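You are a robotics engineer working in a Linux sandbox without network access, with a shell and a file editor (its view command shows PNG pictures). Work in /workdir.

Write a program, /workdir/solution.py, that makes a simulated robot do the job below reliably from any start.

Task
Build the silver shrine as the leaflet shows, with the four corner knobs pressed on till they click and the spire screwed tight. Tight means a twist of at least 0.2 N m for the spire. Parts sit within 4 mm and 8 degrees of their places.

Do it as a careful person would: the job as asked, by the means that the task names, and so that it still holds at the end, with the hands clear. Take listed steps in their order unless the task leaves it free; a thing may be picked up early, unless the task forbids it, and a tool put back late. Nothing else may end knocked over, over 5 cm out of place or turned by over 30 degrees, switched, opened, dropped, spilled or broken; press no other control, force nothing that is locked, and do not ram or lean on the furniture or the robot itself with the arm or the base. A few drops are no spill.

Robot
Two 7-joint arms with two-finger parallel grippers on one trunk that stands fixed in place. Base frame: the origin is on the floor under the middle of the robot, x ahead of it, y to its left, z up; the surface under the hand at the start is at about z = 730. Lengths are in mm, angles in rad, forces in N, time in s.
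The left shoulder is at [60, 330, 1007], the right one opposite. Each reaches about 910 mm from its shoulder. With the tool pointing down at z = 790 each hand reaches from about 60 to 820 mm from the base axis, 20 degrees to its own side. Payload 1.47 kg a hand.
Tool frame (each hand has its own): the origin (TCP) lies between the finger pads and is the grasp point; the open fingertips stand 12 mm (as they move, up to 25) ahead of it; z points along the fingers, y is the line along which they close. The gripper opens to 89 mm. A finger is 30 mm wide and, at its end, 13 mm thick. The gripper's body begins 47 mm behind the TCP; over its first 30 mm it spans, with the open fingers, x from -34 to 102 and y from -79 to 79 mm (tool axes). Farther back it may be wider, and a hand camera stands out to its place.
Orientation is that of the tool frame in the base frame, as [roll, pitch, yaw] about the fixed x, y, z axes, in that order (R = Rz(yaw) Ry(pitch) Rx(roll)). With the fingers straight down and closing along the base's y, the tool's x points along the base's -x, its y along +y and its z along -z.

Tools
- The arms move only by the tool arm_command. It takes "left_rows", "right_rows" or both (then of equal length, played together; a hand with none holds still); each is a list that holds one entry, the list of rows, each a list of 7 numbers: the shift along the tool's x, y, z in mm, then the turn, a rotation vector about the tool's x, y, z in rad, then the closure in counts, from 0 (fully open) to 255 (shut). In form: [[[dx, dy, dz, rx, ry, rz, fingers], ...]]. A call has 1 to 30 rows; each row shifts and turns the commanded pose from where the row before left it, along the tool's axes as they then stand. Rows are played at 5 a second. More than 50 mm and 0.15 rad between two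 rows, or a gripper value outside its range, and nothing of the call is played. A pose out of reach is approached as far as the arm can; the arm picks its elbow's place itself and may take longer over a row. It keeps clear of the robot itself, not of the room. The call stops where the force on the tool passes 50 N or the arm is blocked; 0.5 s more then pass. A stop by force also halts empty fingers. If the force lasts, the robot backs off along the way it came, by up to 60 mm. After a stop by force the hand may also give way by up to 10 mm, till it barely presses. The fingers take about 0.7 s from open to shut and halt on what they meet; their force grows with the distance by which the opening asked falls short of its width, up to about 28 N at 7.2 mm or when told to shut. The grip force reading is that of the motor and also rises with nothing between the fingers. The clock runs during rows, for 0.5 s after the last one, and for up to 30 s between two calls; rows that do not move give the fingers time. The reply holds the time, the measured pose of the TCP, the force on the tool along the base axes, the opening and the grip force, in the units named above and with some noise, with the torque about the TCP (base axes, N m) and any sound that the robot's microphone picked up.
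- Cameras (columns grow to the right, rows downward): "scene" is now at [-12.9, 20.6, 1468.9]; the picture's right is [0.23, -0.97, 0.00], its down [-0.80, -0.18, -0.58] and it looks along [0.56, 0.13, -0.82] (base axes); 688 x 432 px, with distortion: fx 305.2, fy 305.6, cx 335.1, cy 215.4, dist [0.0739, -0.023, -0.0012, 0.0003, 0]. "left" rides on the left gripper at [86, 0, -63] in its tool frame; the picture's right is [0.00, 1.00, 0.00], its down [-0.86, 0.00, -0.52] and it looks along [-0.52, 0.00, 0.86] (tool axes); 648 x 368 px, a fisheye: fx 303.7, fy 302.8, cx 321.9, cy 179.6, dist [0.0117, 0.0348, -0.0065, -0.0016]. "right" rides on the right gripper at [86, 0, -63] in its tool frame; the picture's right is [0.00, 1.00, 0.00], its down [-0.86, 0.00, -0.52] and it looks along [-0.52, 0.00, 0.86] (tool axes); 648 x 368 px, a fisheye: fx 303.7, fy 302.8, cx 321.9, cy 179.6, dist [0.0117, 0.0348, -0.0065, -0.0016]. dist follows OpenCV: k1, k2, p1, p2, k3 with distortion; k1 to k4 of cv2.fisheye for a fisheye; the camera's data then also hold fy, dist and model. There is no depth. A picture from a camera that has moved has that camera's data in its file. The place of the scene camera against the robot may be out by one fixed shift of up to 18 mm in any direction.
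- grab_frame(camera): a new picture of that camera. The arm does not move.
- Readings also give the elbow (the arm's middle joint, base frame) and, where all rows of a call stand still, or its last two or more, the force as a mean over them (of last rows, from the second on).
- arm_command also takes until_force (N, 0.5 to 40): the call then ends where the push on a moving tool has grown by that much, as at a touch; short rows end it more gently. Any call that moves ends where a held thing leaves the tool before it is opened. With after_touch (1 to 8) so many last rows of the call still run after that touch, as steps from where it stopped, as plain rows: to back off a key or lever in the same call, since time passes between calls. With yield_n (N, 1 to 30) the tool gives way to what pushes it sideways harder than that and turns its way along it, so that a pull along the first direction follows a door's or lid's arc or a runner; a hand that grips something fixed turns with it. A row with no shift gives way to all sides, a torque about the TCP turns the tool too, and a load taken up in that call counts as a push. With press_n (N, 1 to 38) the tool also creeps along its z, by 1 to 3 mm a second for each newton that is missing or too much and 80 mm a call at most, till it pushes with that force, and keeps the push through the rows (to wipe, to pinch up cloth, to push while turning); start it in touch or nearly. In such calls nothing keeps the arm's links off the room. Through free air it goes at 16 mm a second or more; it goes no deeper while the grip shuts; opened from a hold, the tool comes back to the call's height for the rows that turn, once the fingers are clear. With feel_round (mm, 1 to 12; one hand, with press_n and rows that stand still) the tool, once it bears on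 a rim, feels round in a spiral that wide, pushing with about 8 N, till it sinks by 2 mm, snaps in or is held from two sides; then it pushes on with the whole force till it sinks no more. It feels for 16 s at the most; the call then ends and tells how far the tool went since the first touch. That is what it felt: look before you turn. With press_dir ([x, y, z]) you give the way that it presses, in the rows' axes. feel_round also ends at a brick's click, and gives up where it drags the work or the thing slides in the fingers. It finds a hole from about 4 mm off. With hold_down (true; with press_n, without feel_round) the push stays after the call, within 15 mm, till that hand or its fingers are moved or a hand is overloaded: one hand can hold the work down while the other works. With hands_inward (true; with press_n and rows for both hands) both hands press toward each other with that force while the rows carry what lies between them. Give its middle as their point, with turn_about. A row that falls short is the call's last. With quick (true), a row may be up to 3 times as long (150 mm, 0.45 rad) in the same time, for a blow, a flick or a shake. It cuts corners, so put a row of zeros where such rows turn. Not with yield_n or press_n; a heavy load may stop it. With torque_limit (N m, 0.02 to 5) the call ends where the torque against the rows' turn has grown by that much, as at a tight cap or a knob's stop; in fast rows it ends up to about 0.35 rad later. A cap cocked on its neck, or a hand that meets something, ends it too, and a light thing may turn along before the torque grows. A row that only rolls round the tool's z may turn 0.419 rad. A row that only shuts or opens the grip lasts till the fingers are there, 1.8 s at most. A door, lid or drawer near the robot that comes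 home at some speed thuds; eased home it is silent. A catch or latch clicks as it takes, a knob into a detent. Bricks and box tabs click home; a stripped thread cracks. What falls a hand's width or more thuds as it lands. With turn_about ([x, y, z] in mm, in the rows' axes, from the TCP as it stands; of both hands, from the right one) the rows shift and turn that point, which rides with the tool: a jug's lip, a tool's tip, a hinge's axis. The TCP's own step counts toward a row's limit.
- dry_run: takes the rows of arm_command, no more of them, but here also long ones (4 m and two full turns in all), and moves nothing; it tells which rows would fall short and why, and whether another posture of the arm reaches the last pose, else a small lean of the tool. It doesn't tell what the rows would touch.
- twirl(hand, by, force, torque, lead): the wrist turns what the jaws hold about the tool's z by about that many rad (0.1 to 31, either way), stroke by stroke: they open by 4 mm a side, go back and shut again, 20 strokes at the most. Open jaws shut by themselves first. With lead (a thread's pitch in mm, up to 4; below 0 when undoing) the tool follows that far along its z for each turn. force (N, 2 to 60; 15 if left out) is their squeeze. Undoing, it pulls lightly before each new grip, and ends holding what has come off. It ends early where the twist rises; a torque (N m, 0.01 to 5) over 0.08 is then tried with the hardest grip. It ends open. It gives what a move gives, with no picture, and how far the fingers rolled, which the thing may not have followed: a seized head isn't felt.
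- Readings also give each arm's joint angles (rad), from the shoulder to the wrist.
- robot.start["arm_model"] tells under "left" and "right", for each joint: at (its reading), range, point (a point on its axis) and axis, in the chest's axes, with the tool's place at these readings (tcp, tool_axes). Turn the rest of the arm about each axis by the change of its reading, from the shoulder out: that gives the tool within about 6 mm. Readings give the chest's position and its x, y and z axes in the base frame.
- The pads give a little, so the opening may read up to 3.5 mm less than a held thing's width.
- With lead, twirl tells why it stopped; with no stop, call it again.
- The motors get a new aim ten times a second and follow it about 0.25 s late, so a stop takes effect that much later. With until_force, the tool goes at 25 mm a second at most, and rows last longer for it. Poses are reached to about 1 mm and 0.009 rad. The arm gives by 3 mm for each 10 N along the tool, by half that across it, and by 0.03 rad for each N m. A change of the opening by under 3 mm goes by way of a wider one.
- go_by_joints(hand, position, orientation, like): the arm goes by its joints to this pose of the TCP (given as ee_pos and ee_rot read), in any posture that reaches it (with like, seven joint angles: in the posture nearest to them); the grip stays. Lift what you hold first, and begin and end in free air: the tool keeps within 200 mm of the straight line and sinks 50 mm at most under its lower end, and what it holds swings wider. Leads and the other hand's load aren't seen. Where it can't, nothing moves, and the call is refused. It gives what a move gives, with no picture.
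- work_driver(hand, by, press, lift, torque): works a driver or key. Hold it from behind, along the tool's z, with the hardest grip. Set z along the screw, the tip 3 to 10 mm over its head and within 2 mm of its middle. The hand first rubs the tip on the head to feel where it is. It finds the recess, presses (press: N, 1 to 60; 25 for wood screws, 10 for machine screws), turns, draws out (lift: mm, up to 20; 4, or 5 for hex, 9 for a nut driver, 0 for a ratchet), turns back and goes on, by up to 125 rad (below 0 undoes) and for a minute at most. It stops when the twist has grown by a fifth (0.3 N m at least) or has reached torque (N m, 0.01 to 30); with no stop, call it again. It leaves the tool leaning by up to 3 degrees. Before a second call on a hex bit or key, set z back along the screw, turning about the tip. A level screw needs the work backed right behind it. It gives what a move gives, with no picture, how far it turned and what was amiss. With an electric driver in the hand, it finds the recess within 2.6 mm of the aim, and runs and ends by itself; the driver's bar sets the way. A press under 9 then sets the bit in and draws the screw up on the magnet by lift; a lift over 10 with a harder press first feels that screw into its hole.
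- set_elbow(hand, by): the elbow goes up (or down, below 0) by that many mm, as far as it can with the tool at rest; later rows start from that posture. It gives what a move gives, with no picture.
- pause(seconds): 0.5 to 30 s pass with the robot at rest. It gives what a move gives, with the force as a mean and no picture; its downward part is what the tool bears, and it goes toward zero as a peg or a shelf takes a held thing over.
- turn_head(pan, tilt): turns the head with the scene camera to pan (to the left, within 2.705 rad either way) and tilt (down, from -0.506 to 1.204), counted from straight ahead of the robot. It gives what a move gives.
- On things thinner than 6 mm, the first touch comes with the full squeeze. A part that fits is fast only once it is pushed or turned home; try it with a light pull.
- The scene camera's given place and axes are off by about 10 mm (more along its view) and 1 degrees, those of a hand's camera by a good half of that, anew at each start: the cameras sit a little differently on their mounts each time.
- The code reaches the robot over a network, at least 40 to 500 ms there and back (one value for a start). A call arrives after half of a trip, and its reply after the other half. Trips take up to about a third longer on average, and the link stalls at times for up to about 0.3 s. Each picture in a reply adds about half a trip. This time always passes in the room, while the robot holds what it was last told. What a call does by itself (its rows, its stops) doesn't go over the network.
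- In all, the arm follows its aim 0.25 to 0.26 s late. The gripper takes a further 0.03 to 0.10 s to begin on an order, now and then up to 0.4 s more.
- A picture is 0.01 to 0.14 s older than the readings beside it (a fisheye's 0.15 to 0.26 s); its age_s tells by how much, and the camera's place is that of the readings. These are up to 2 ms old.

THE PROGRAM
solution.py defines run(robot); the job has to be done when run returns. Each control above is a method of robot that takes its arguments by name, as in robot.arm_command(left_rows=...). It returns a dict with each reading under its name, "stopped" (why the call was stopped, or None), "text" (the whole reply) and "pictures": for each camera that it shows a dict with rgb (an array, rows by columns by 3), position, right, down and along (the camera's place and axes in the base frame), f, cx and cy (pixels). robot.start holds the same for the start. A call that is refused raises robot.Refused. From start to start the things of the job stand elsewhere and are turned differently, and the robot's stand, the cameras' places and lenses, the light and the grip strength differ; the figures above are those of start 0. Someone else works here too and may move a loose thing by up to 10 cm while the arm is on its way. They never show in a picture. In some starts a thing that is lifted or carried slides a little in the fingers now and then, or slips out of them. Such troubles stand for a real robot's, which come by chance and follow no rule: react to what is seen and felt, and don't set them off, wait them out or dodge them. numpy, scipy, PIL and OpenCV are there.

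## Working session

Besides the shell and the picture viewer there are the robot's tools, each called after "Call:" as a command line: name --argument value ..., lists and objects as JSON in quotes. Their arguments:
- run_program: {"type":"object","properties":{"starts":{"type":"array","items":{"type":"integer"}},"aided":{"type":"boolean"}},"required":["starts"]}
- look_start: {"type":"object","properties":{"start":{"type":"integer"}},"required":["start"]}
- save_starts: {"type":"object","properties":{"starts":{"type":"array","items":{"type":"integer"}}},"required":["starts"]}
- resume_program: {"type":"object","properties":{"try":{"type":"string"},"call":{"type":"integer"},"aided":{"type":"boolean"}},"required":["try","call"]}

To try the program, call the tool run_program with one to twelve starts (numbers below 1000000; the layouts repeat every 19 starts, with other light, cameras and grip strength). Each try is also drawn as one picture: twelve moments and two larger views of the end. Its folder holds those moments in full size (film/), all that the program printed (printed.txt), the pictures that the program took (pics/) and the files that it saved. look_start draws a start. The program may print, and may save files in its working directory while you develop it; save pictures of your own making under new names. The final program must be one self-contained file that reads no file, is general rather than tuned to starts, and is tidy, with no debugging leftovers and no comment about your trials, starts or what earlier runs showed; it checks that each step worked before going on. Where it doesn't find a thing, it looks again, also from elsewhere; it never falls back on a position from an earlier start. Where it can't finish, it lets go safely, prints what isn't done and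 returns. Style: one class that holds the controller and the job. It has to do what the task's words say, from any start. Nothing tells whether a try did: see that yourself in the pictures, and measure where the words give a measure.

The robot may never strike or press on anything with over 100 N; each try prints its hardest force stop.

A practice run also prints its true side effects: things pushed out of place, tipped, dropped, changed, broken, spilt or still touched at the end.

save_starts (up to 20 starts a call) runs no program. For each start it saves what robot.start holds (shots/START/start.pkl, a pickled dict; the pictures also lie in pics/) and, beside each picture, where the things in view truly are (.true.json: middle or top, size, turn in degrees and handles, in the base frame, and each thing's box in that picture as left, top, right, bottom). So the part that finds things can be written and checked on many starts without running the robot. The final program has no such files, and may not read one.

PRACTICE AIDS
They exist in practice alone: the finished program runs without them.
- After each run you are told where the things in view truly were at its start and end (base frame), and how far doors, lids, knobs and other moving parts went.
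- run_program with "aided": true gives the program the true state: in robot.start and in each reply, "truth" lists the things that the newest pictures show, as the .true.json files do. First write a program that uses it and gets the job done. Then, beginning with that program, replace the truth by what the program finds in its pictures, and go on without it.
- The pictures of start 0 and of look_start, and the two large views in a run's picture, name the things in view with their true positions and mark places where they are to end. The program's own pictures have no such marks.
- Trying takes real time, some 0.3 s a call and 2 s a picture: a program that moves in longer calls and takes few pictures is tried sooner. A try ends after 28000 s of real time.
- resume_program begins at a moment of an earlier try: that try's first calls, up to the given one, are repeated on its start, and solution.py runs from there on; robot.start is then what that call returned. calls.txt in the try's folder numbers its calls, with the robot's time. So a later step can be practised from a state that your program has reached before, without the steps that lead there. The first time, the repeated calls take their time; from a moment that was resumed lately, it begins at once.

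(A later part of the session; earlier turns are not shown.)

View /workdir/runs/040_start201/film.png

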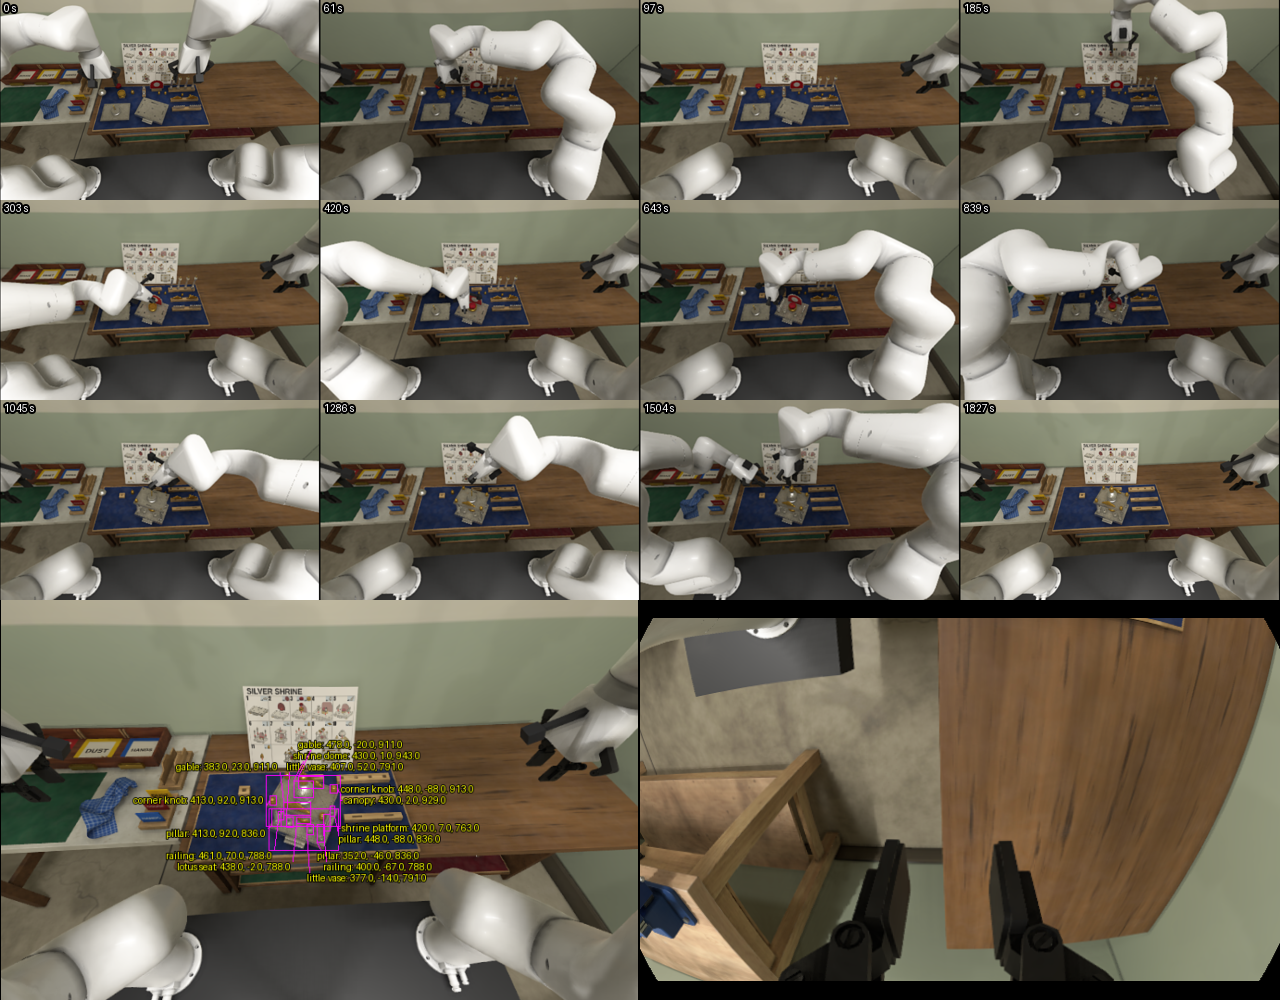

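```bash
cd /workdir; ls; wc -l final.py solution.py; grep -n "def screw" -A75 src/f_job.py
```

```text
__pycache__
data
dev
final.py
pics
runs
shots
solution.py
src
src_v1
src_v2
src_v3
start0
  1935 final.py
  2068 solution.py
  4003 total
223:    def screw(self, hand, point):
224-        """Twirls the spire, with the tool at this point, until the twist shows it to be tight."""
225-        for torque, higher in 6 * [(0.25, 0)] + [(0.25, 2), (0.24, -1), (0.22, 1), (0.22, 3)]:
226-            self.jaws(hand, SPIRE_OPENING)
227-            self.trim(hand, downward(point + higher * UP, bearing(self.tcp(hand)[:, 0])))
228-            if "torque asked for" in str(self.command("twirl", hand=hand, by=7, lead=1, force=28, torque=torque)):
229-                return
230-        raise RuntimeError("the spire does not get tight")
231-
232-    def tighten(self):
233-        """Screws the spire tight with one hand while the other holds the canopy."""
234-        spire, canopy = self.named("spire")[0], self.deck()
235-        lift = (fingertip(spire.kind.size[0]) + SPIRE_SHOULDER) * UP
236-        plan = self.plan_brace(canopy, spire.pose[:3, 3] + lift)
237-        hand, helper = OTHER[plan.hand], plan.hand
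238-        tools = [downward(spire.pose[:3, 3] + lift, heading) for heading in around(16)]
239-        tool = self.plan_over([hand], tools, SPIRE_OPENING, spire)[1]
240-        self.park(helper)
241-        self.jaws(helper, plan.opening)
242-        self.jaws(hand, SPIRE_OPENING)
243-        self.travel(hand, shifted(tool, 60 * UP))
244-        if not self.glance(hand):
245-            self.measure_shrine(hand, 2)
246-            return
247-        tool[:3, 3] = spire.pose[:3, 3] + lift
248-        self.snags.append((helper, plan.tool))
249-        if not self.follow(helper, plan.far):
250-            raise RuntimeError("the hand finds no way to the canopy")
251-        try:
252-            self.trim(hand, shifted(tool, 50 * UP))
253-            if self.line(hand, tool, step=8, until_force=5) or not self.trim(hand, tool, 0.3):
254-                raise RuntimeError("the spire was not met where it had been seen")
255-            self.brace(plan)
256-            self.jaws(hand, 0)
257-            if abs(self.width(hand) - spire.kind.size[0]) > 3.5:
258-                spire.state, spire.carrier = "seen", None
259-                raise RuntimeError("the spire is not on its rod")
260-            self.screw(hand, tool[:3, 3])
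261-            self.tight = True
262-        finally:
263-            self.jaws(hand, SPIRE_OPENING)
264-            self.line(helper, shifted(self.tcp(helper), 10 * UP), step=5)
265-            self.line(helper, plan.far, step=15)
266-            self.line(hand, shifted(self.tcp(hand), 60 * UP), step=10, until_force=8)
267-            self.park(helper)
268-
269-    # ------------------------------------------------------------------- job
270-
271-    def mount(self, part, base, place):
272-        part.state, part.carrier, part.place, part.since = "mounted", base, place, self.state["t"]
273-
274-    def carry(self, plan):
275-        """Carries out a plan, from the grip to the check that the part sits."""
276-        hand, part = plan.put.hand, plan.part
277-        self.take(plan)
278-        if plan.meeting is not None:
279-            self.hand_over(plan)
280-        if plan.base is self.tray:
281-            self.set_down(hand, plan.base.pose @ plan.target, plan.put.spare)
282-            return
283-        self.put(plan)
284-        self.release(hand, min(plan.put.spare, 10))
285-        high = (part.pose - plan.base.pose @ plan.target)[2, 3] > 3
286-        part.pose = plan.base.pose @ plan.target
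287-        if not (high and part.name == "cushion"):
288-            self.mount(part, plan.base, plan.place)
289-        if part.name != "spire":
290-            self.measure_shrine(hand)
291-
292-    def advance(self, name, base, places):
293-        """Gets one more part of a kind toward one of its free places."""
294-        base = self.named(base)[0]
295-        for part in self.named(name, "lost"):
296-            if part.state == "lost":
297-                self.seek(part, 0.5 * (self.attempts[name] % 3 - 1))
298-        for part in self.named(name, "seen"):
```

```bash
cd /workdir; for s in 208 209 210 211; do echo "=== $s"; python3 dev/lg.py 040_start$s 40 | cut -c1-220 | tail -30; done
```

```text
=== 208
== 040_start208
  98 142s found p28 canopy [452 298 745] t0; cushion [706 112 745] t0; dome [618 354 745] t0; spire MISSING; knob [ 525 -230  747] t15; knob [ 437 -340  745] t0; knob [ 383 -122  743] t14; kno
  (418 630s PLAN pillar right cost 0.1 lean 0.00 spare 18 [ 672 -153  765] t0 -> [-75. -52.] )
  449 670s   sink True [0.4 0.2 3.9] calls 7 w 18.6 held 
  (496 729s PLAN pillar right cost 0.1 lean 0.00 spare 18 [ 672 -318  765] t0 -> [ 75. -52.] )
  528 770s   sink True [0.4 0.7 2.7] calls 7 w 18.8 held 
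  (538 782s PLAN canopy left cost 0.4 lean 0.00 spare 18 [452 298 745] t0 -> [0. 0.] )
  575 838s   hold p82 True 1 0.19 [ 1.8 -0.4 -1.2] [ 0.5 -1.4  1.6] 
  644 956s examine p95 knob lost 0.14 [747 256 734] t27 moved [0. 0. 0.] 
  (644 956s PLAN knob right cost 0.9 lean 0.00 spare 18 [ 437 -340  745] t0 -> [-75.  52.] )
  704 1060s found p104 spire [752 269 730] t0; knob [641  -1 751] t43;
  757 1160s PLAN knob left cost 3.6 lean 0.00 spare 8 [643   6 745] t0 -> [-75. -52.] 
  801 1221s PLAN knob left cost 4.0 lean -0.20 spare 18 [ 383 -118  745] t0 -> [75. 52.] 
  985 1482s PLAN spire left cost 1.4 lean 0.00 spare 18 [752 268 730] t0 -> STATION 
  (1028 1562s PLAN spire left cost 0.3 lean 0.00 spare 18 [669 303 745] t0 -> [0. 0.] )
  1057 1606s DUTY spire tight clicks 4
  1057 1606s   brace right 40 cost 2.0 [419.1 -37.6 922.2] [0.00 0.89 -0.45] [0.00 -0.45 -0.89]
  1115 1845s STOP twirl the twist at the wrist rose to the torque asked for
  1115 1845s twirl ]; fingers rolled: 2.775; strokes: 4; stopped: the twist at the wrist rose to the torque asked for
  1124 1864s END clicks 4 left [] cpu 230 real 3316
=== 209
== 040_start209
  (341 635s PLAN railing right cost 0.6 lean 0.00 spare 18 [438 -42 764] t0 -> [75.  0.] )
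  362 671s   glance p59 True 0.30 [ 0.2 -1.6  0.1] yaw 0.1
  (536 974s PLAN canopy left cost 0.3 lean 0.00 spare 18 [413 387 745] t0 -> [0. 0.] )
  559 1020s   inspect p81 False 0.22 [0.31 0.33 0.03] moved [0. 0. 0.] t0 
  572 1043s found p85 canopy [433 410 746] t0;
  (572 1043s PLAN canopy left cost 0.3 lean 0.00 spare 18 [433 410 746] t0 -> [0. 0.] )
  607 1108s   hold p91 True 1 0.19 [0. 0. 0.] [0. 0. 0.] 
  677 1260s examine p104 knob lost 0.13 [556 365 792] t106 moved [0. 0. 0.] 
  (677 1260s PLAN knob left cost 0.8 lean 0.00 spare 18 [ 326 -108  745] t0 -> [-75.  52.] )
  733 1378s found p113 knob MISSING;
  759 1428s found p119 knob [642 -96 766] t135;
  769 1452s examine p122 knob loose 0.19 [650 -99 745] t0 moved [-1.9  0.7  4.8] 
  852 1600s PLAN knob left cost 3.3 lean -0.20 spare 18 [564  46 745] t0 -> [-75. -52.] 
  (1037 1936s PLAN spire left cost 0.3 lean 0.00 spare 18 [619 435 745] t0 -> [0. 0.] )
  1070 1993s DUTY spire tight clicks 4
  1070 1993s   brace left 40 cost 2.0 [359.4 165.4 922.5] [0.23 -0.86 -0.45] [-0.12 0.44 -0.89]
  1131 2262s STOP twirl the twist at the wrist rose to the torque asked for
  1131 2262s twirl ; fingers rolled: 2.775; strokes: 4; stopped: the twist at the wrist rose to the torque asked for
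  1140 2283s END clicks 4 left [] cpu 208 real 3546
=== 210
== 040_start210
  131 249s PLAN seat left cost 2.9 lean -0.20 spare 18 [582 369 761] t0 -> [0. 8.] 
  139 274s   inspect p33 True 0.16 [0.21 0.12] moved [ 0.9 -0.4  0. ] t0 
  (535 924s PLAN canopy left cost 0.4 lean 0.00 spare 18 [416 440 746] t0 -> [0. 0.] )
  571 994s   hold p81 True 1 0.17 [-2.6 -0.2 -0.5] [ 0.1 -0.1  0. ] 
  634 1122s examine p94 knob loose 0.31 [ 301 -235  742] t99 moved [1.1 1.1 3.1] 
  760 1368s PLAN knob left cost 12.1 lean 1.57 spare 18 [ 301 -235  742] t99 -> [-75.  52.] 
  793 1427s   glance p113 True 0.19 [ 0.6  1.4 -0. ] yaw -0.2
  (901 1608s PLAN dome left cost 0.8 lean 0.00 spare 18 [674 485 745] t0 -> [0. 0.] )
  946 1685s   track p130 True 0.38 [0.38] [-1.6  0.5] yaw -0.3 
  961 1717s PLAN spire left cost 2.6 lean 0.00 spare 18 [552 544 730] t0 -> STATION 
  (1009 1798s PLAN spire left cost 0.3 lean 0.00 spare 18 [514 453 745] t0 -> [0. 0.] )
  1040 1850s DUTY spire tight clicks 4
  1040 1850s   brace left 40 cost 1.5 [438.7 237.6 924.6] [-0.00 -0.81 -0.58] [-0.00 0.58 -0.81]
  1102 2119s STOP twirl the twist at the wrist rose to the torque asked for
  1102 2119s twirl ; fingers rolled: 2.775; strokes: 4; stopped: the twist at the wrist rose to the torque asked for
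  1111 2140s END clicks 4 left [] cpu 219 real 3621
=== 211
== 040_start211
  130 224s PLAN seat right cost 2.5 lean -0.20 spare 18 [481 268 761] t0 -> [0. 8.] 
  (548 817s PLAN canopy left cost 0.5 lean 0.00 spare 18 [322 328 746] t0 -> [0. 0.] )
  586 877s   hold p80 True 1 0.23 [-1.2  0.4 -0.3] [-0.1 -0.1 -0. ] 
  (972 1474s PLAN spire left cost 0.5 lean 0.00 spare 18 [546 217 745] t0 -> [0. 0.] )
  1003 1518s DUTY spire tight clicks 4
  1003 1518s   brace left 40 cost 1.6 [375.  114.8 924.1] [-0.41 -0.70 -0.58] [0.29 0.50 -0.81]
  1064 1770s STOP twirl the twist at the wrist rose to the torque asked for
  1064 1770s twirl ; fingers rolled: 2.583; strokes: 4; stopped: the twist at the wrist rose to the torque asked for
  1073 1787s END clicks 4 left [] cpu 197 real 3191
```

```bash
cd /workdir; for s in 201 207 205 208; do echo "=== $s"; grep -a -i "twirl" runs/040_start$s/printed.txt | cut -c1-260; done; grep -a twirl runs/040_start201/calls.txt | cut -c1-300
```

```text
=== 201
=== 207
=== 205
=== 208
1007 1550.7 s twirl
1014 1585.6 s twirl
1019 1617.8 s twirl
1023 1657.5 s twirl
1030 1691.6 s twirl
1035 1735.4 s twirl
1042 1761.0 s twirl
1049 1790.2 s twirl
1056 1808.5 s twirl
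```

```bash
cd /workdir; sed -n 1,420p final.py
```

```text
"""Builds the silver shrine of the leaflet with both arms and their hand cameras.

Lengths are in mm and angles in rad. A pose is a 4 x 4 matrix. A thing's own
frame has its origin in the middle of the face that it stands on, z upward.
"""
import functools
import itertools
from collections import Counter
from types import SimpleNamespace as Record

import cv2
import numpy as np
from numpy.linalg import inv, norm
from scipy.optimize import linear_sum_assignment
from scipy.spatial.transform import Rotation

UP = np.array([0.0, 0.0, 1.0])
SIDE = {"left": 1, "right": -1}
OTHER = {"left": "right", "right": "left"}
TABLE_Z = 730.0
MAT_Z = 745.0
PLATFORM_HEIGHT = 36.0
TRAY_HALF = np.array([370, 185])
MAP_CORNER = np.array([50, -800])
MAP_SHAPE = (1000, 1650)
CAMERA = np.array([86.0, 0.0, -63.0])
GAZE = np.array([-0.5165, 0.0, 0.8563])
OVERHEAD = 0.54  # the pitch at which a hand's camera looks straight down
OPEN = 88.8
SPIRE_OPENING = 36
SPIRE_SHOULDER = 7.5  # height on the unscrewed spire that its shoulder, where fingertips hold best, comes down to
FINGER = ((9, 8, 0), (15, 42, 8), (24, 52, 42))  # thickness, from and to how far behind the tip
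QUARTER = np.pi / 2
LEANS = (0, 0.2, -0.2, 0.4, -0.4, 0.65, -0.65, 0.9, -0.9, 1.15, -1.15, 1.36, -1.36, QUARTER, -QUARTER)
MARGINS = ((12, 0), (7, 0.3), (4, 0.8), (2, 1.6), (0, 4))  # room around the hand, and its cost
LEVEL = (3, 3, 0.05, 0.001, 0.001, 0.04)  # how far a thing that stands level may shift and turn in a fit
# Tool poses over the platform: turn, pitch, height, shift ahead and aside.
CALIBRATION_POSES = ((2.4, 0, 210, 0, 0), (1.6, 0, 210, 90, 60), (0.8, 0.5, 210, -60, -60), (0, 0, 210, 90, -60),
                     (-0.8, 0.4, 210, 0, 60), (-1.6, 0, 210, 0, 0), (-2.4, 0, 210, 90, 0), (-2.4, 0, 125, 0, 0),
                     (-0.8, 0, 125, 20, 0), (0.8, 0, 125, 0, 0), (2.4, 0, 125, 20, 0))
TINTS = {"silver": (1, 0.98, 0.94), "gold": (1, 0.75, 0.26), "red": (1, 0.22, 0.27),
         "wood": (1, 0.8, 0.56), "blue": (0.5, 0.62, 1)}


# ---------------------------------------------------------------- geometry

def rot(vector):
    return cv2.Rodrigues(np.asarray(vector, float))[0]


def rotvec(matrix):
    return cv2.Rodrigues(np.array(matrix[:3, :3]))[0][:, 0]


def pose(position=(0, 0, 0), turn=0.0):
    """Pose from a position and a yaw angle, a rotation vector or a rotation matrix."""
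    result = np.eye(4)
    turn = turn * UP if np.ndim(turn) == 0 else np.asarray(turn)
    result[:3, :3] = rot(turn) if turn.ndim == 1 else turn
    result[:3, 3] = position
    return result


def twist(x):
    return pose(x[:3], x[3:6])


def apply(frame, points):
    return np.asarray(points, float) @ frame[:3, :3].T + frame[:3, 3]


def shifted(frame, vector):
    return pose(frame[:3, 3] + vector, frame[:3, :3])


def unit(vector):
    return vector / (norm(vector, axis=-1, keepdims=True) + 1e-12)


def bearing(vector):
    return np.arctan2(vector[1], vector[0])


def tilt(frame):
    return np.arccos(np.clip(frame[2, 2], -1, 1))


def near(first, second, distance, angle):
    return norm((first - second)[:3, 3]) < distance and norm(rotvec(inv(first) @ second)) < angle


def levelled(frame, z):
    return pose((*frame[:2, 3], z), bearing(frame[:, 0]))


def downward(position, heading, pitch=0.0):
    """Tool pose with the fingers down, the camera toward heading, pitched about the jaws' line."""
    return pose(position, rot(heading * UP) @ np.diag([1.0, -1, -1]) @ rot([0, pitch, 0]))


def fingertip(width):
    """How far the fingertips stand ahead of the TCP at this opening."""
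    return np.sqrt(54.3 ** 2 - ((width - 18) / 2) ** 2) - 29.1


def around(count, first=0.0):
    return first + np.arange(count) * 2 * np.pi / count


def ramp(x, low, high):
    return np.clip((x - low) / (high - low), 0, 1)


# ------------------------------------------------------------------ shapes

def rectangle(x, y, dx, dy, z=0.0):
    return np.array([(x + a * dx / 2, y + b * dy / 2, z)
                     for a, b in ((-1, -1), (1, -1), (1, 1), (-1, 1))])


def ring(x, y, radius, z=0.0, corners=20):
    angles = around(corners)
    return np.c_[x + radius * np.cos(angles), y + radius * np.sin(angles), np.full(corners, z)]


def box(x, y, dx, dy, low, high):
    return np.vstack([rectangle(x, y, dx, dy, low), rectangle(x, y, dx, dy, high)])


def turned(*profile):
    """Convex pieces of a round body, from (radius, height) pairs."""
    return [np.vstack([ring(0, 0, *a), ring(0, 0, *b)]) for a, b in zip(profile, profile[1:])]


def cut_out(*profile):
    """Convex pieces of an upright plate, from (half width, height) pairs."""
    return [np.vstack([rectangle(0, 0, 2 * a[0], 4, a[1]), rectangle(0, 0, 2 * b[0], 4, b[1])])
            for a, b in zip(profile, profile[1:]) if b[1] > a[1]]


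def rims(*polygons):
    """Points and tangents along the rims of holes."""
    samples = []
    for polygon in polygons:
        for a, b in zip(polygon, np.roll(polygon, -1, 0)):
            count = max(1, int(norm(b - a) / 2.5))
            samples += [np.r_[a + (b - a) * (i + 0.5) / count, unit(b - a)] for i in range(count)]
    return np.array(samples)


def shell(low, high, step):
    """Points on the faces of a box."""
    axes = [np.linspace(a, b, int(np.ceil((b - a) / step)) + 1) for a, b in zip(low, high)]
    points = np.stack(np.meshgrid(*axes), -1).reshape(-1, 3)
    return points[(np.isclose(points, low) | np.isclose(points, high)).any(1)]


def spread_out(points, count):
    """So many of the points, as far from each other as they can be."""
    chosen, distances = [], norm(points - points.mean(0), axis=1)
    for _ in range(count):
        chosen.append(points[distances.argmax()])
        distances = np.minimum(distances, norm(points - chosen[-1], axis=1))
    return np.array(chosen)


def finger_pieces(width):
    """The fingers and their links, in the tool frame."""
    tip = fingertip(width)
    return [box(0, side * (width + thick) / 2, 30, thick, tip - back, tip - front)
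            for side in (-1, 1) for thick, back, front in FINGER]


def hand_boxes(narrow, wide):
    """Boxes (two corners, a sampling step) that the hand fills while its opening goes from narrow to wide."""
    tip = fingertip(narrow)
    boxes = [((-34, -56, -77), (34, 56, -47), 6), ((-60, -60, -128), (40, 60, -77), 6),
             ((34, -25, -128), (106, 25, -47), 6), ((-55, -55, -260), (55, 55, -128), 12),
             ((-15, -wide / 2 - 34, -47), (15, wide / 2 + 34, min(tip - 52, -30)), 5)]
    for side, (thick, back, front) in itertools.product((-1, 1), FINGER):
        inner, outer = sorted((side * narrow / 2, side * (wide / 2 + thick)))
        boxes.append(((-15, inner, tip - back), (15, outer, tip - front), 3))
    return boxes


@functools.lru_cache(64)
def hand_points(narrow, wide):
    return np.vstack([shell(*b) for b in hand_boxes(narrow, wide)])


def in_hand(points, width, margin):
    """Whether any of these points, in a hand's tool frame, is within a margin of that hand."""
    return any(((points > np.array(low) - margin) & (points < np.array(high) + margin)).all(1).any()
               for low, high, _ in hand_boxes(width, min(width + 10, OPEN)))


def grip(width, height, lean, depth, headings, aside=0, cost=0.0, use="pass", roll=0.0):
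    """A way to grip a part on its axis at a height, the fingertips reaching depth beyond it.

    Its use is to "mount" the part, to "stand" it elsewhere or to "pass" it to the other hand.
    """
    local = downward(height * UP, 0, lean) @ pose((aside, 0, depth - fingertip(width)), roll)
    return Record(width=width, height=height, lean=lean, cost=cost, use=use, headings=headings,
                  tools=np.array([pose(turn=heading) @ local for heading in headings]))


def grips(width, height, lowest, headings, leans=LEANS, cost=0.0, use="mount"):
    """The grips at a height of a part that keep the fingers above its height lowest."""
    room, found = height - lowest, []
    for lean, depth in itertools.product(leans, sorted({room, 10, 7.5, 5, 2.5})):
        most = (room - depth * np.cos(lean)) / abs(np.sin(lean)) if lean else 27 * (depth <= room)
        insets = {min(most, inset) for inset in ((15, 21, 26, 9, 4) if not lean or abs(lean) > 0.8 else (15, 9))}
        for inset in sorted(i for i in insets if i >= 3 and depth <= max(room, width / 2)):
            weakness = 1.5 * max(0, 1 - depth / max(room, 7.5 * abs(np.sin(lean)))) + abs(15 - inset) / 12
            found.append(grip(width, height, lean, depth, headings, np.copysign(1, lean) * (15 - inset),
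                              cost + weakness, use))
    return found


def foot_grips(width, height):
    """The grips of a lying round part with the hand leaning over its foot."""
    return [grip(width, height, side * lean, depth, around(24), aside, 3 / depth + abs(aside) / 12)
            for side in (-1, 1) for lean in (1.9, 2.2, 2.5) for depth in (6, 3) for aside in (-8, 0, 8)]


def plate_grips(height, lowest, tab, ends=None):
    """The grips of a plate: by its faces at the top or at the tab, across the tab, and across its ends.

    ends holds the plate's width and the height at which it has it.
    """
    found = grips(4, height, lowest, around(2))
    found += [grip(4, -4, lean, 9, around(2)) for lean in (np.pi, 2.6, -2.6, 2.1, -2.1)]
    spans = [((tab, -3), side * (QUARTER + more), -15 * side) for side in (-1, 1) for more in (0, 0.4, -0.4, 0.8, -0.8)]
    spans += itertools.product([ends] if ends else [], around(16, -np.pi), (-10, 0, 10))
    return found + [grip(*span, lean, depth, around(2, QUARTER), aside, 5 / depth + abs(aside) / 20)
                    for span, lean, aside in spans for depth in (9, 5, 1.3)]


def touching(point, heading, lean, opening=0, roll=0.0):
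    """The tool pose at which the lower edge of the fingertips bears on a point."""
    frame = downward((0, 0, 0), heading, lean) @ pose(turn=roll)
    tips = apply(frame, np.vstack(finger_pieces(opening)))
    return shifted(frame, point - tips[tips[:, 2] < tips[:, 2].min() + 0.01].mean(0))


def approach(tool):
    """The steepest direction in which open fingers can leave a part."""
    return unit(UP - tool[2, 1] * tool[:3, 1])


def slant(tools):
    """A cost for how far tool poses are from pointing down."""
    angle = np.arccos(np.clip(-tools[..., 2, 2], -1, 1))
    return np.where(angle < 1.8, 3 * angle + angle ** 2, np.inf)


def mismatch(shape, turn):
    """A cost for mounting a part turned by this much about its axis."""
    return np.where(np.cos(turn * shape.turns) < 0.999, np.inf, 0.4 * (shape.turns == 2) * (np.cos(turn) < 0))


def kind(skins, turns=0, holds=(), entry=0.0, slack=5.0, holes=None, unseen=(), solid=None, reversible=False):
    """Describes a kind of thing.

    skins: its convex pieces by material; turns: how many turns about z look
    alike (0 if round); holds: its grips; entry: how far it sinks from first
    touch to its seat; slack: how far above its seat the hand may stop, as the
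    thing slides in the fingers; holes: rims that show in pictures; unseen:
    pieces that only count as obstacles; solid: pieces that stand for the whole
    thing as an obstacle; reversible: whether it is the same upside down.
    """
    pieces = solid or [p for skin in skins.values() for p in skin] + list(unseen)
    corners = np.vstack(pieces)
    low, high = corners.min(0), corners.max(0)
    points = np.vstack([shell(p.min(0), p.max(0), 12) for p in pieces]) if turns else corners[::2]
    return Record(skins=skins, turns=turns, grips=holds, entry=entry, slack=slack, holes=holes, pieces=pieces,
                  points=points, middle=(low + high) / 2, size=high - low, material=next(iter(skins)),
                  stands=low[2] == 0, reversible=reversible)


def attitudes(shape):
    """Turns that cover the ways in which a loose part may lie."""
    count = int(np.clip(0.4 * shape.size.max(), 16, 48))
    if shape.turns == 2 and not shape.stands:
        return [pose(turn=yaw) @ pose(turn=(lean, 0, 0)) @ pose(turn=(0, spin, 0))
                for lean, yaws in zip(np.linspace(0, QUARTER, 6), (np.arange(12) * np.pi / 12,
                                                                  *map(around, (20, 18, 14, 8, 1))))
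                for yaw in yaws for spin in around(count)]
    leanings = [(lean, 0) for lean in np.linspace(0, np.pi, 21 if shape.turns else 9)]
    if shape.turns == 2:
        leanings = list(itertools.product((0, 0.25), around(count) / 2))
    return [pose(turn=yaw) @ pose(turn=(lean, 0, 0)) @ pose(turn=spin) for lean, spin in leanings
            for yaw in around(max(1, int(count * np.sin(lean))))]


BALL = unit(shell((-1, -1, -1), (1, 1, 1), 0.5))
CORNERS = [(-75, 52), (75, 52), (-75, -52), (75, -52)]
LEAFLET_LEAN = pose(turn=(-0.5, 0, 0))
KINDS = {
    "trunk": kind({"none": [box(60, 330, 150, 150, 0, 1060), box(60, -330, 150, 150, 0, 1060),
                            box(0, 0, 110, 180, 0, 1500)]}),
    "tray": kind(
        {"blue": [rectangle(0, 0, 728, 358)],
         "wood": [box(45, 130, 80, 26, 0, 20), box(-215, 80, 40, 40, 0, 16), box(-53, 105, 28, 86, 0, 14),
                  box(237.5, 120, 205, 32, 0, 20), box(240, 20, 200, 24, 0, 20),
                  box(240, -60, 200, 24, 0, 19)]},
        turns=1, unseen=[box(0, 0, 740, 370, -15, 0), box(-605, 0, 400, 900, -15, 17),
                         box(-645, 0, 400, 900, -15, 80)]),
    "leaflet": kind(
        {"silver": [apply(LEAFLET_LEAN, box(0, 0, 424, 0, 0, 320))]}, turns=1,
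        solid=[apply(LEAFLET_LEAN, box(0, 0, 424, 4, z, z + 8)) for z in range(0, 320, 8)]),
    "platform": kind(
        {"silver": [box(0, 0, 190, 150, -24, 0)]}, turns=1,
        holes=rims(rectangle(0, 0, 190, 150), *[rectangle(x, y, 13.4, 13.4) for x, y in CORNERS],
                   rectangle(-75, 0, 7.4, 33.2), rectangle(75, 0, 7.4, 33.2), rectangle(0, 52, 53.2, 7.4),
                   ring(0, 8, 7.6), ring(-36, -42, 5.9), ring(36, -42, 5.9)),
        unseen=[box(0, -86, 70, 22, -36, -12)]),
    "arch": kind(
        {"red": cut_out((48, 3), (48, 42), (45, 58), (34, 73), (15, 84)),
         "silver": cut_out((25, -15), (25, 0), (52, 0), (52, 42), (49, 48), (49.5, 56), (47, 61), (40.5, 66),
                           (39, 72), (35, 77), (26, 81), (21, 86), (16, 88), (0, 90))},
        turns=2, entry=15, holds=plate_grips(62, 50, 50)),
    "seat": kind(
        {"gold": turned((6, -12), (6, 0), (26.5, 0), (26.5, 3), (23.5, 12.5), (26.2, 17), (28, 26))},
        entry=12, holes=rims(ring(0, 0, 23.3, 26)),
        holds=grips(56, 14, 2, around(24)) + [grip(53, 1.5, lean, 9, around(24)) for lean in (np.pi, 2.6, -2.6)]),
    "cushion": kind(
        {"red": turned((19.7, 0), (22.5, 3), (22.5, 14.5), (19.7, 18))}, reversible=True,
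        entry=6, slack=10,
        holds=grips(45, 13.5, 8.5, around(24)) + grips(45, 11, 1.5, around(24), use="stand")
        + [grip(18, 9, QUARTER, depth, around(24), roll=roll) for depth in (0, -10) for roll in (QUARTER, -QUARTER)]),
    "vase": kind(
        {"silver": turned((4, -10), (4, 0), (8.5, 0), (9, 3), (11, 11), (10, 19), (6, 23), (9.5, 31))},
        entry=10, holds=grips(21, 11, 3, around(24)) + grips(20.5, 17, 2, around(24), LEANS[5:], 0.5)
        + [grip(width, z, -QUARTER, 7, around(24), 12) for width, z in ((18, 1.5), (20.5, 7.5))]
        + foot_grips(21, 11)),
    "railing": kind(
        {"silver": cut_out((15, -14), (15, 0), (39, 0), (39, 26), (35, 29))},
        turns=2, entry=14, holds=plate_grips(18, 8, 30, (78, 13))),
    "pillar": kind(
        {"silver": [box(0, 0, 10, 10, -15, 0), box(0, 0, 19, 19, 0, 13), box(0, 0, 19, 19, 97, 105)]
         + turned((8, 13), (10, 20), (10, 26), (7, 33), (7, 88), (9, 97)),
         "gold": turned((2.75, 105), (2.75, 125))},
        turns=4, entry=15,
        holds=grips(19, 101, 88, around(4), LEANS[:7])
        + [grip(14, 62, lean, depth, around(4), use="mount") for lean, depth in ((QUARTER, 7), (1.36, 5), (-1.36, 5))]
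        + [grip(width, z, lean, depth, around(24), cost=abs(z - 55) / 30 + (depth < 7))
           for width, z in ((19, -2), (20, 23), (14, 48), (14, 60), (14, 73), (19, 110))
           for lean, depth in ((-QUARTER, 7), (QUARTER, 7), (-1.1, 7), (-2.05, 7), (-1.1, 1), (2.05, 1))]),
    "canopy": kind(
        {"silver": [box(0, 0, 180, 134, 0, 12)], "gold": turned((3, 36), (3, 86))},
        turns=2, entry=20, holds=grips(48, 28, 19, around(24), LEANS[:7]),
        holes=rims(rectangle(0, 0, 180, 134, 12), *[ring(x, y, 4, 12, 12) for x, y in CORNERS],
                   rectangle(0, -52, 33.2, 7.4, 12), rectangle(0, 52, 33.2, 7.4, 12)),
        unseen=turned((30, 12), (24, 18), (24, 36))),
    "knob": kind(
        {"gold": turned((9, 0), (9, 11.5), (5.5, 12.5), (8.2, 17), (4.3, 21.5), (0, 30))},
        entry=8, slack=3.5,
        holds=grips(18, 7, 2, around(24)) + grips(16.4, 17, 13, around(24), cost=1, use="stand")
        + foot_grips(18, 6)),
    "gable": kind(
        {"gold": cut_out((15, -12), (15, 0), (40, 0), (40, 7), (32, 12), (27.5, 19), (18, 22), (0, 37))},
        turns=2, entry=12, holds=plate_grips(21, 12, 30, (80, 3.5))),
    "dome": kind(
        {"silver": turned((23.5, 0), (23.5, 3), (26.5, 6), (28.5, 12), (27.4, 18), (24.5, 23), (19, 30),
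                          (11.5, 36), (11.5, 42))},
        entry=50,
        holds=grips(56, 12, 4, around(24)) + [grip(56, 12, lean, 8, around(24)) for lean in (np.pi, -2.5, -2.0)]),
    "spire": kind(
        {"gold": turned((12.8, 0), (12.8, 13), (7.5, 14.5), (10.5, 17), (11.5, 21), (10.5, 24),
                        (7, 27.5), (4, 31), (3, 37), (0, 42.5))},
        entry=2, slack=12,
        holds=[grip(25.5, 7, 0, 5, around(24), use="mount")] + grips(25.5, 9, 1.5, around(24), use="stand")
        + grips(23, 21, 16, around(24), cost=1, use="stand") + foot_grips(25.5, 7)),
}

# Where parts stand in the tray's racks, and how many lie loose.
RACKS = {
    "arch": [pose((45, 130, 20))],
    "seat": [pose((-215, 80, 16))],
    "vase": [pose((-53, y, 14)) for y in (78, 132)],
    "railing": [pose((x, -60, 19)) for x in (185, 295)],
    "pillar": [pose((x, 120, 20)) for x in (155, 210, 265, 320)],
    "gable": [pose((x, 20, 20)) for x in (185, 295)],
}
LOOSE = {"canopy": 1, "cushion": 1, "dome": 1, "spire": 1, "knob": 4}

# The leaflet's steps: the kind of part, the thing that it goes on and its places there.
STEPS = [
    ("arch", "platform", [pose((0, 52, 0))]),
    ("seat", "platform", [pose((0, 8, 0))]),
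    ("cushion", "platform", [pose((0, 8, 20))]),
    ("vase", "platform", [pose((x, -42, 0)) for x in (-36, 36)]),
    ("railing", "platform", [pose((x, 0, 0), np.pi / 2) for x in (-75, 75)]),
    ("pillar", "platform", [pose((x, y, 0)) for x, y in CORNERS]),
    ("canopy", "platform", [pose((0, 0, 105))]),
    ("knob", "canopy", [pose((x, y, 12)) for x, y in CORNERS]),
    ("gable", "canopy", [pose((0, y, 12)) for y in (52, -52)]),
    ("dome", "canopy", [pose((0, 0, 36))]),
    ("spire", "canopy", [pose((0, 0, 84))]),
]


# ---------------------------------------------------------------- pictures

def project(lens, points):
    """Pixels of points given in a fisheye camera's frame."""
    fx, fy, cx, cy, k1, k2, k3, k4 = lens.tolist()
    x, y, z = np.moveaxis(points, -1, 0)
    radius = np.sqrt(x * x + y * y) + 1e-9
    angle = np.arctan2(radius, z)
    t = np.minimum(angle * angle, 2.5)
    scale = angle * (1 + t * (k1 + t * (k2 + t * (k3 + t * k4)))) / radius
    return np.stack([fx * scale * x + cx, fy * scale * y + cy], -1)


def sample(image, pixels):
    """Values of an 8-bit image, from 0 to 1, at a two-dimensional array of pixels."""
    return cv2.remap(image, pixels.astype(np.float32), None, cv2.INTER_LINEAR) / np.float32(255)
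```

```bash
cd /workdir; for s in 201 207; do echo "=== $s"; python3 dev/lg.py 040_start$s 60 | grep -a -A40 "DUTY spire" | cut -c1-260; done; ls runs/040_start201
```

```text
=== 201
  981 1477s DUTY spire tight clicks 4
  981 1477s   brace left 40 cost 1.5 [458.1  70.7 924.6] [-0.21 -0.79 -0.58] [0.15 0.56 -0.81]
  1035 1735s STOP twirl the grip shut on nothing
  1035 1735s twirl ]; fingers rolled: 5.585; strokes: 5; stopped: the grip shut on nothing
  1042 1761s STOP twirl the grip shut on nothing
  1042 1761s twirl ]; fingers rolled: 1.047; strokes: 1; stopped: the grip shut on nothing
  1049 1790s STOP twirl the grip shut on nothing
  1049 1790s twirl ]; fingers rolled: 3.316; strokes: 2; stopped: the grip shut on nothing
  1056 1808s STOP twirl the twist at the wrist rose to the torque asked for
  1056 1808s twirl ]; fingers rolled: 0.035; strokes: 2; stopped: the twist at the wrist rose to the torque asked for
  1065 1826s END clicks 4 left [] cpu 194 real 3512
=== 207
  1017 1532s DUTY spire tight clicks 4
  1017 1532s   brace left 40 cost 1.5 [477.9 194.5 924.1] [-0.00 -0.81 -0.58] [-0.00 0.58 -0.81]
  1073 1792s STOP twirl the grip shut on nothing
  1073 1792s twirl ; fingers rolled: 4.154; strokes: 4; stopped: the grip shut on nothing
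  1080 1825s STOP twirl the grip shut on nothing
  1080 1825s twirl ; fingers rolled: 1.71; strokes: 3; stopped: the grip shut on nothing
  1084 1843s STOP twirl the twist at the wrist rose to the torque asked for
  1084 1843s twirl ; fingers rolled: 0.384; strokes: 2; stopped: the twist at the wrist rose to the torque asked for
  1093 1862s END clicks 4 left [] cpu 208 real 3583
calls.txt
film
film.png
log.txt
p001_left_.pkl
p002_left_.pkl
p003_left_.pkl
p004_right_.pkl
p005_right_.pkl
p006_right_.pkl
p007_right_.pkl
p008_right_.pkl
p009_right_.pkl
p010_right_.pkl
p011_right_.pkl
p012_right_.pkl
p013_right_.pkl
p014_right_.pkl
p015_right_.pkl
p016_right_.pkl
p017_right_.pkl
p018_left_.pkl
p019_left_.pkl
p020_left_.pkl
p021_left_.pkl
p022_left_.pkl
p023_left_.pkl
p024_left_.pkl
p025_left_.pkl
p026_left_.pkl
p027_left_.pkl
p028_left_.pkl
p029_right_.pkl
p030_right_.pkl
p031_right_.pkl
p032_right_.pkl
p033_left_.pkl
p034_left_.pkl
p035_left_.pkl
p036_left_.pkl
p037_left_.pkl
p038_left_.pkl
p039_left_.pkl
p040_left_.pkl
p041_left_.pkl
p042_left_.pkl
p043_left_.pkl
p044_left_.pkl
p045_left_.pkl
p046_left_.pkl
p047_left_.pkl
p048_left_.pkl
p049_right_.pkl
p050_right_.pkl
p051_right_.pkl
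p052_right_.pkl
p053_right_.pkl
p054_right_.pkl
p055_right_.pkl
p056_right_.pkl
p057_left_.pkl
p058_left_.pkl
p059_left_.pkl
p060_left_.pkl
p061_right_.pkl
p062_right_.pkl
p063_right_.pkl
p064_right_.pkl
p065_right_.pkl
p066_right_.pkl
p067_right_.pkl
p068_right_.pkl
p069_right_.pkl
p070_right_.pkl
p071_right_.pkl
p072_right_.pkl
p073_right_.pkl
p074_right_.pkl
p075_right_.pkl
p076_right_.pkl
p077_left_.pkl
p078_left_.pkl
p079_left_.pkl
p080_left_.pkl
p081_left_.pkl
p082_left_.pkl
p083_left_.pkl
p084_right_.pkl
p085_right_.pkl
p086_right_.pkl
p087_right_.pkl
p088_right_.pkl
p089_right_.pkl
p090_right_.pkl
p091_right_.pkl
p092_right_.pkl
p093_right_.pkl
p094_right_.pkl
p095_right_.pkl
p096_right_.pkl
p097_right_.pkl
p098_right_.pkl
p099_right_.pkl
p100_right_.pkl
p101_left_.pkl
p102_left_.pkl
p103_left_.pkl
p104_left_.pkl
p105_left_.pkl
p106_right_.pkl
p107_right_.pkl
p108_right_.pkl
p109_right_.pkl
p110_right_.pkl
p111_right_.pkl
p112_right_.pkl
p113_right_.pkl
p114_right_.pkl
p115_right_.pkl
p116_right_.pkl
p117_right_.pkl
p118_right_.pkl
p119_right_.pkl
p120_left_.pkl
p121_left_.pkl
p122_left_.pkl
p123_left_.pkl
p124_left_.pkl
p125_left_.pkl
p126_left_.pkl
p127_left_.pkl
p128_left_.pkl
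p129_left_.pkl
p130_left_.pkl
p131_left_.pkl
p132_left_.pkl
p133_left_.pkl
p134_left_.pkl
p135_left_.pkl
p136_left_.pkl
p137_left_.pkl
p138_left_.pkl
p139_right_.pkl
pics
printed.txt
snap_135_seat.pkl
snap_178_cushion.pkl
snap_232_vase.pkl
snap_269_vase.pkl
snap_310_railing.pkl
snap_346_railing.pkl
snap_388_pillar.pkl
snap_431_pillar.pkl
snap_472_pillar.pkl
snap_509_pillar.pkl
snap_547_canopy.pkl
snap_600_knob.pkl
snap_688_knob.pkl
snap_732_knob.pkl
snap_778_knob.pkl
snap_820_gable.pkl
snap_854_gable.pkl
snap_889_dome.pkl
snap_941_spire.pkl
snap_96_arch.pkl
snap_981_spire-tight.pkl
solution.py
```

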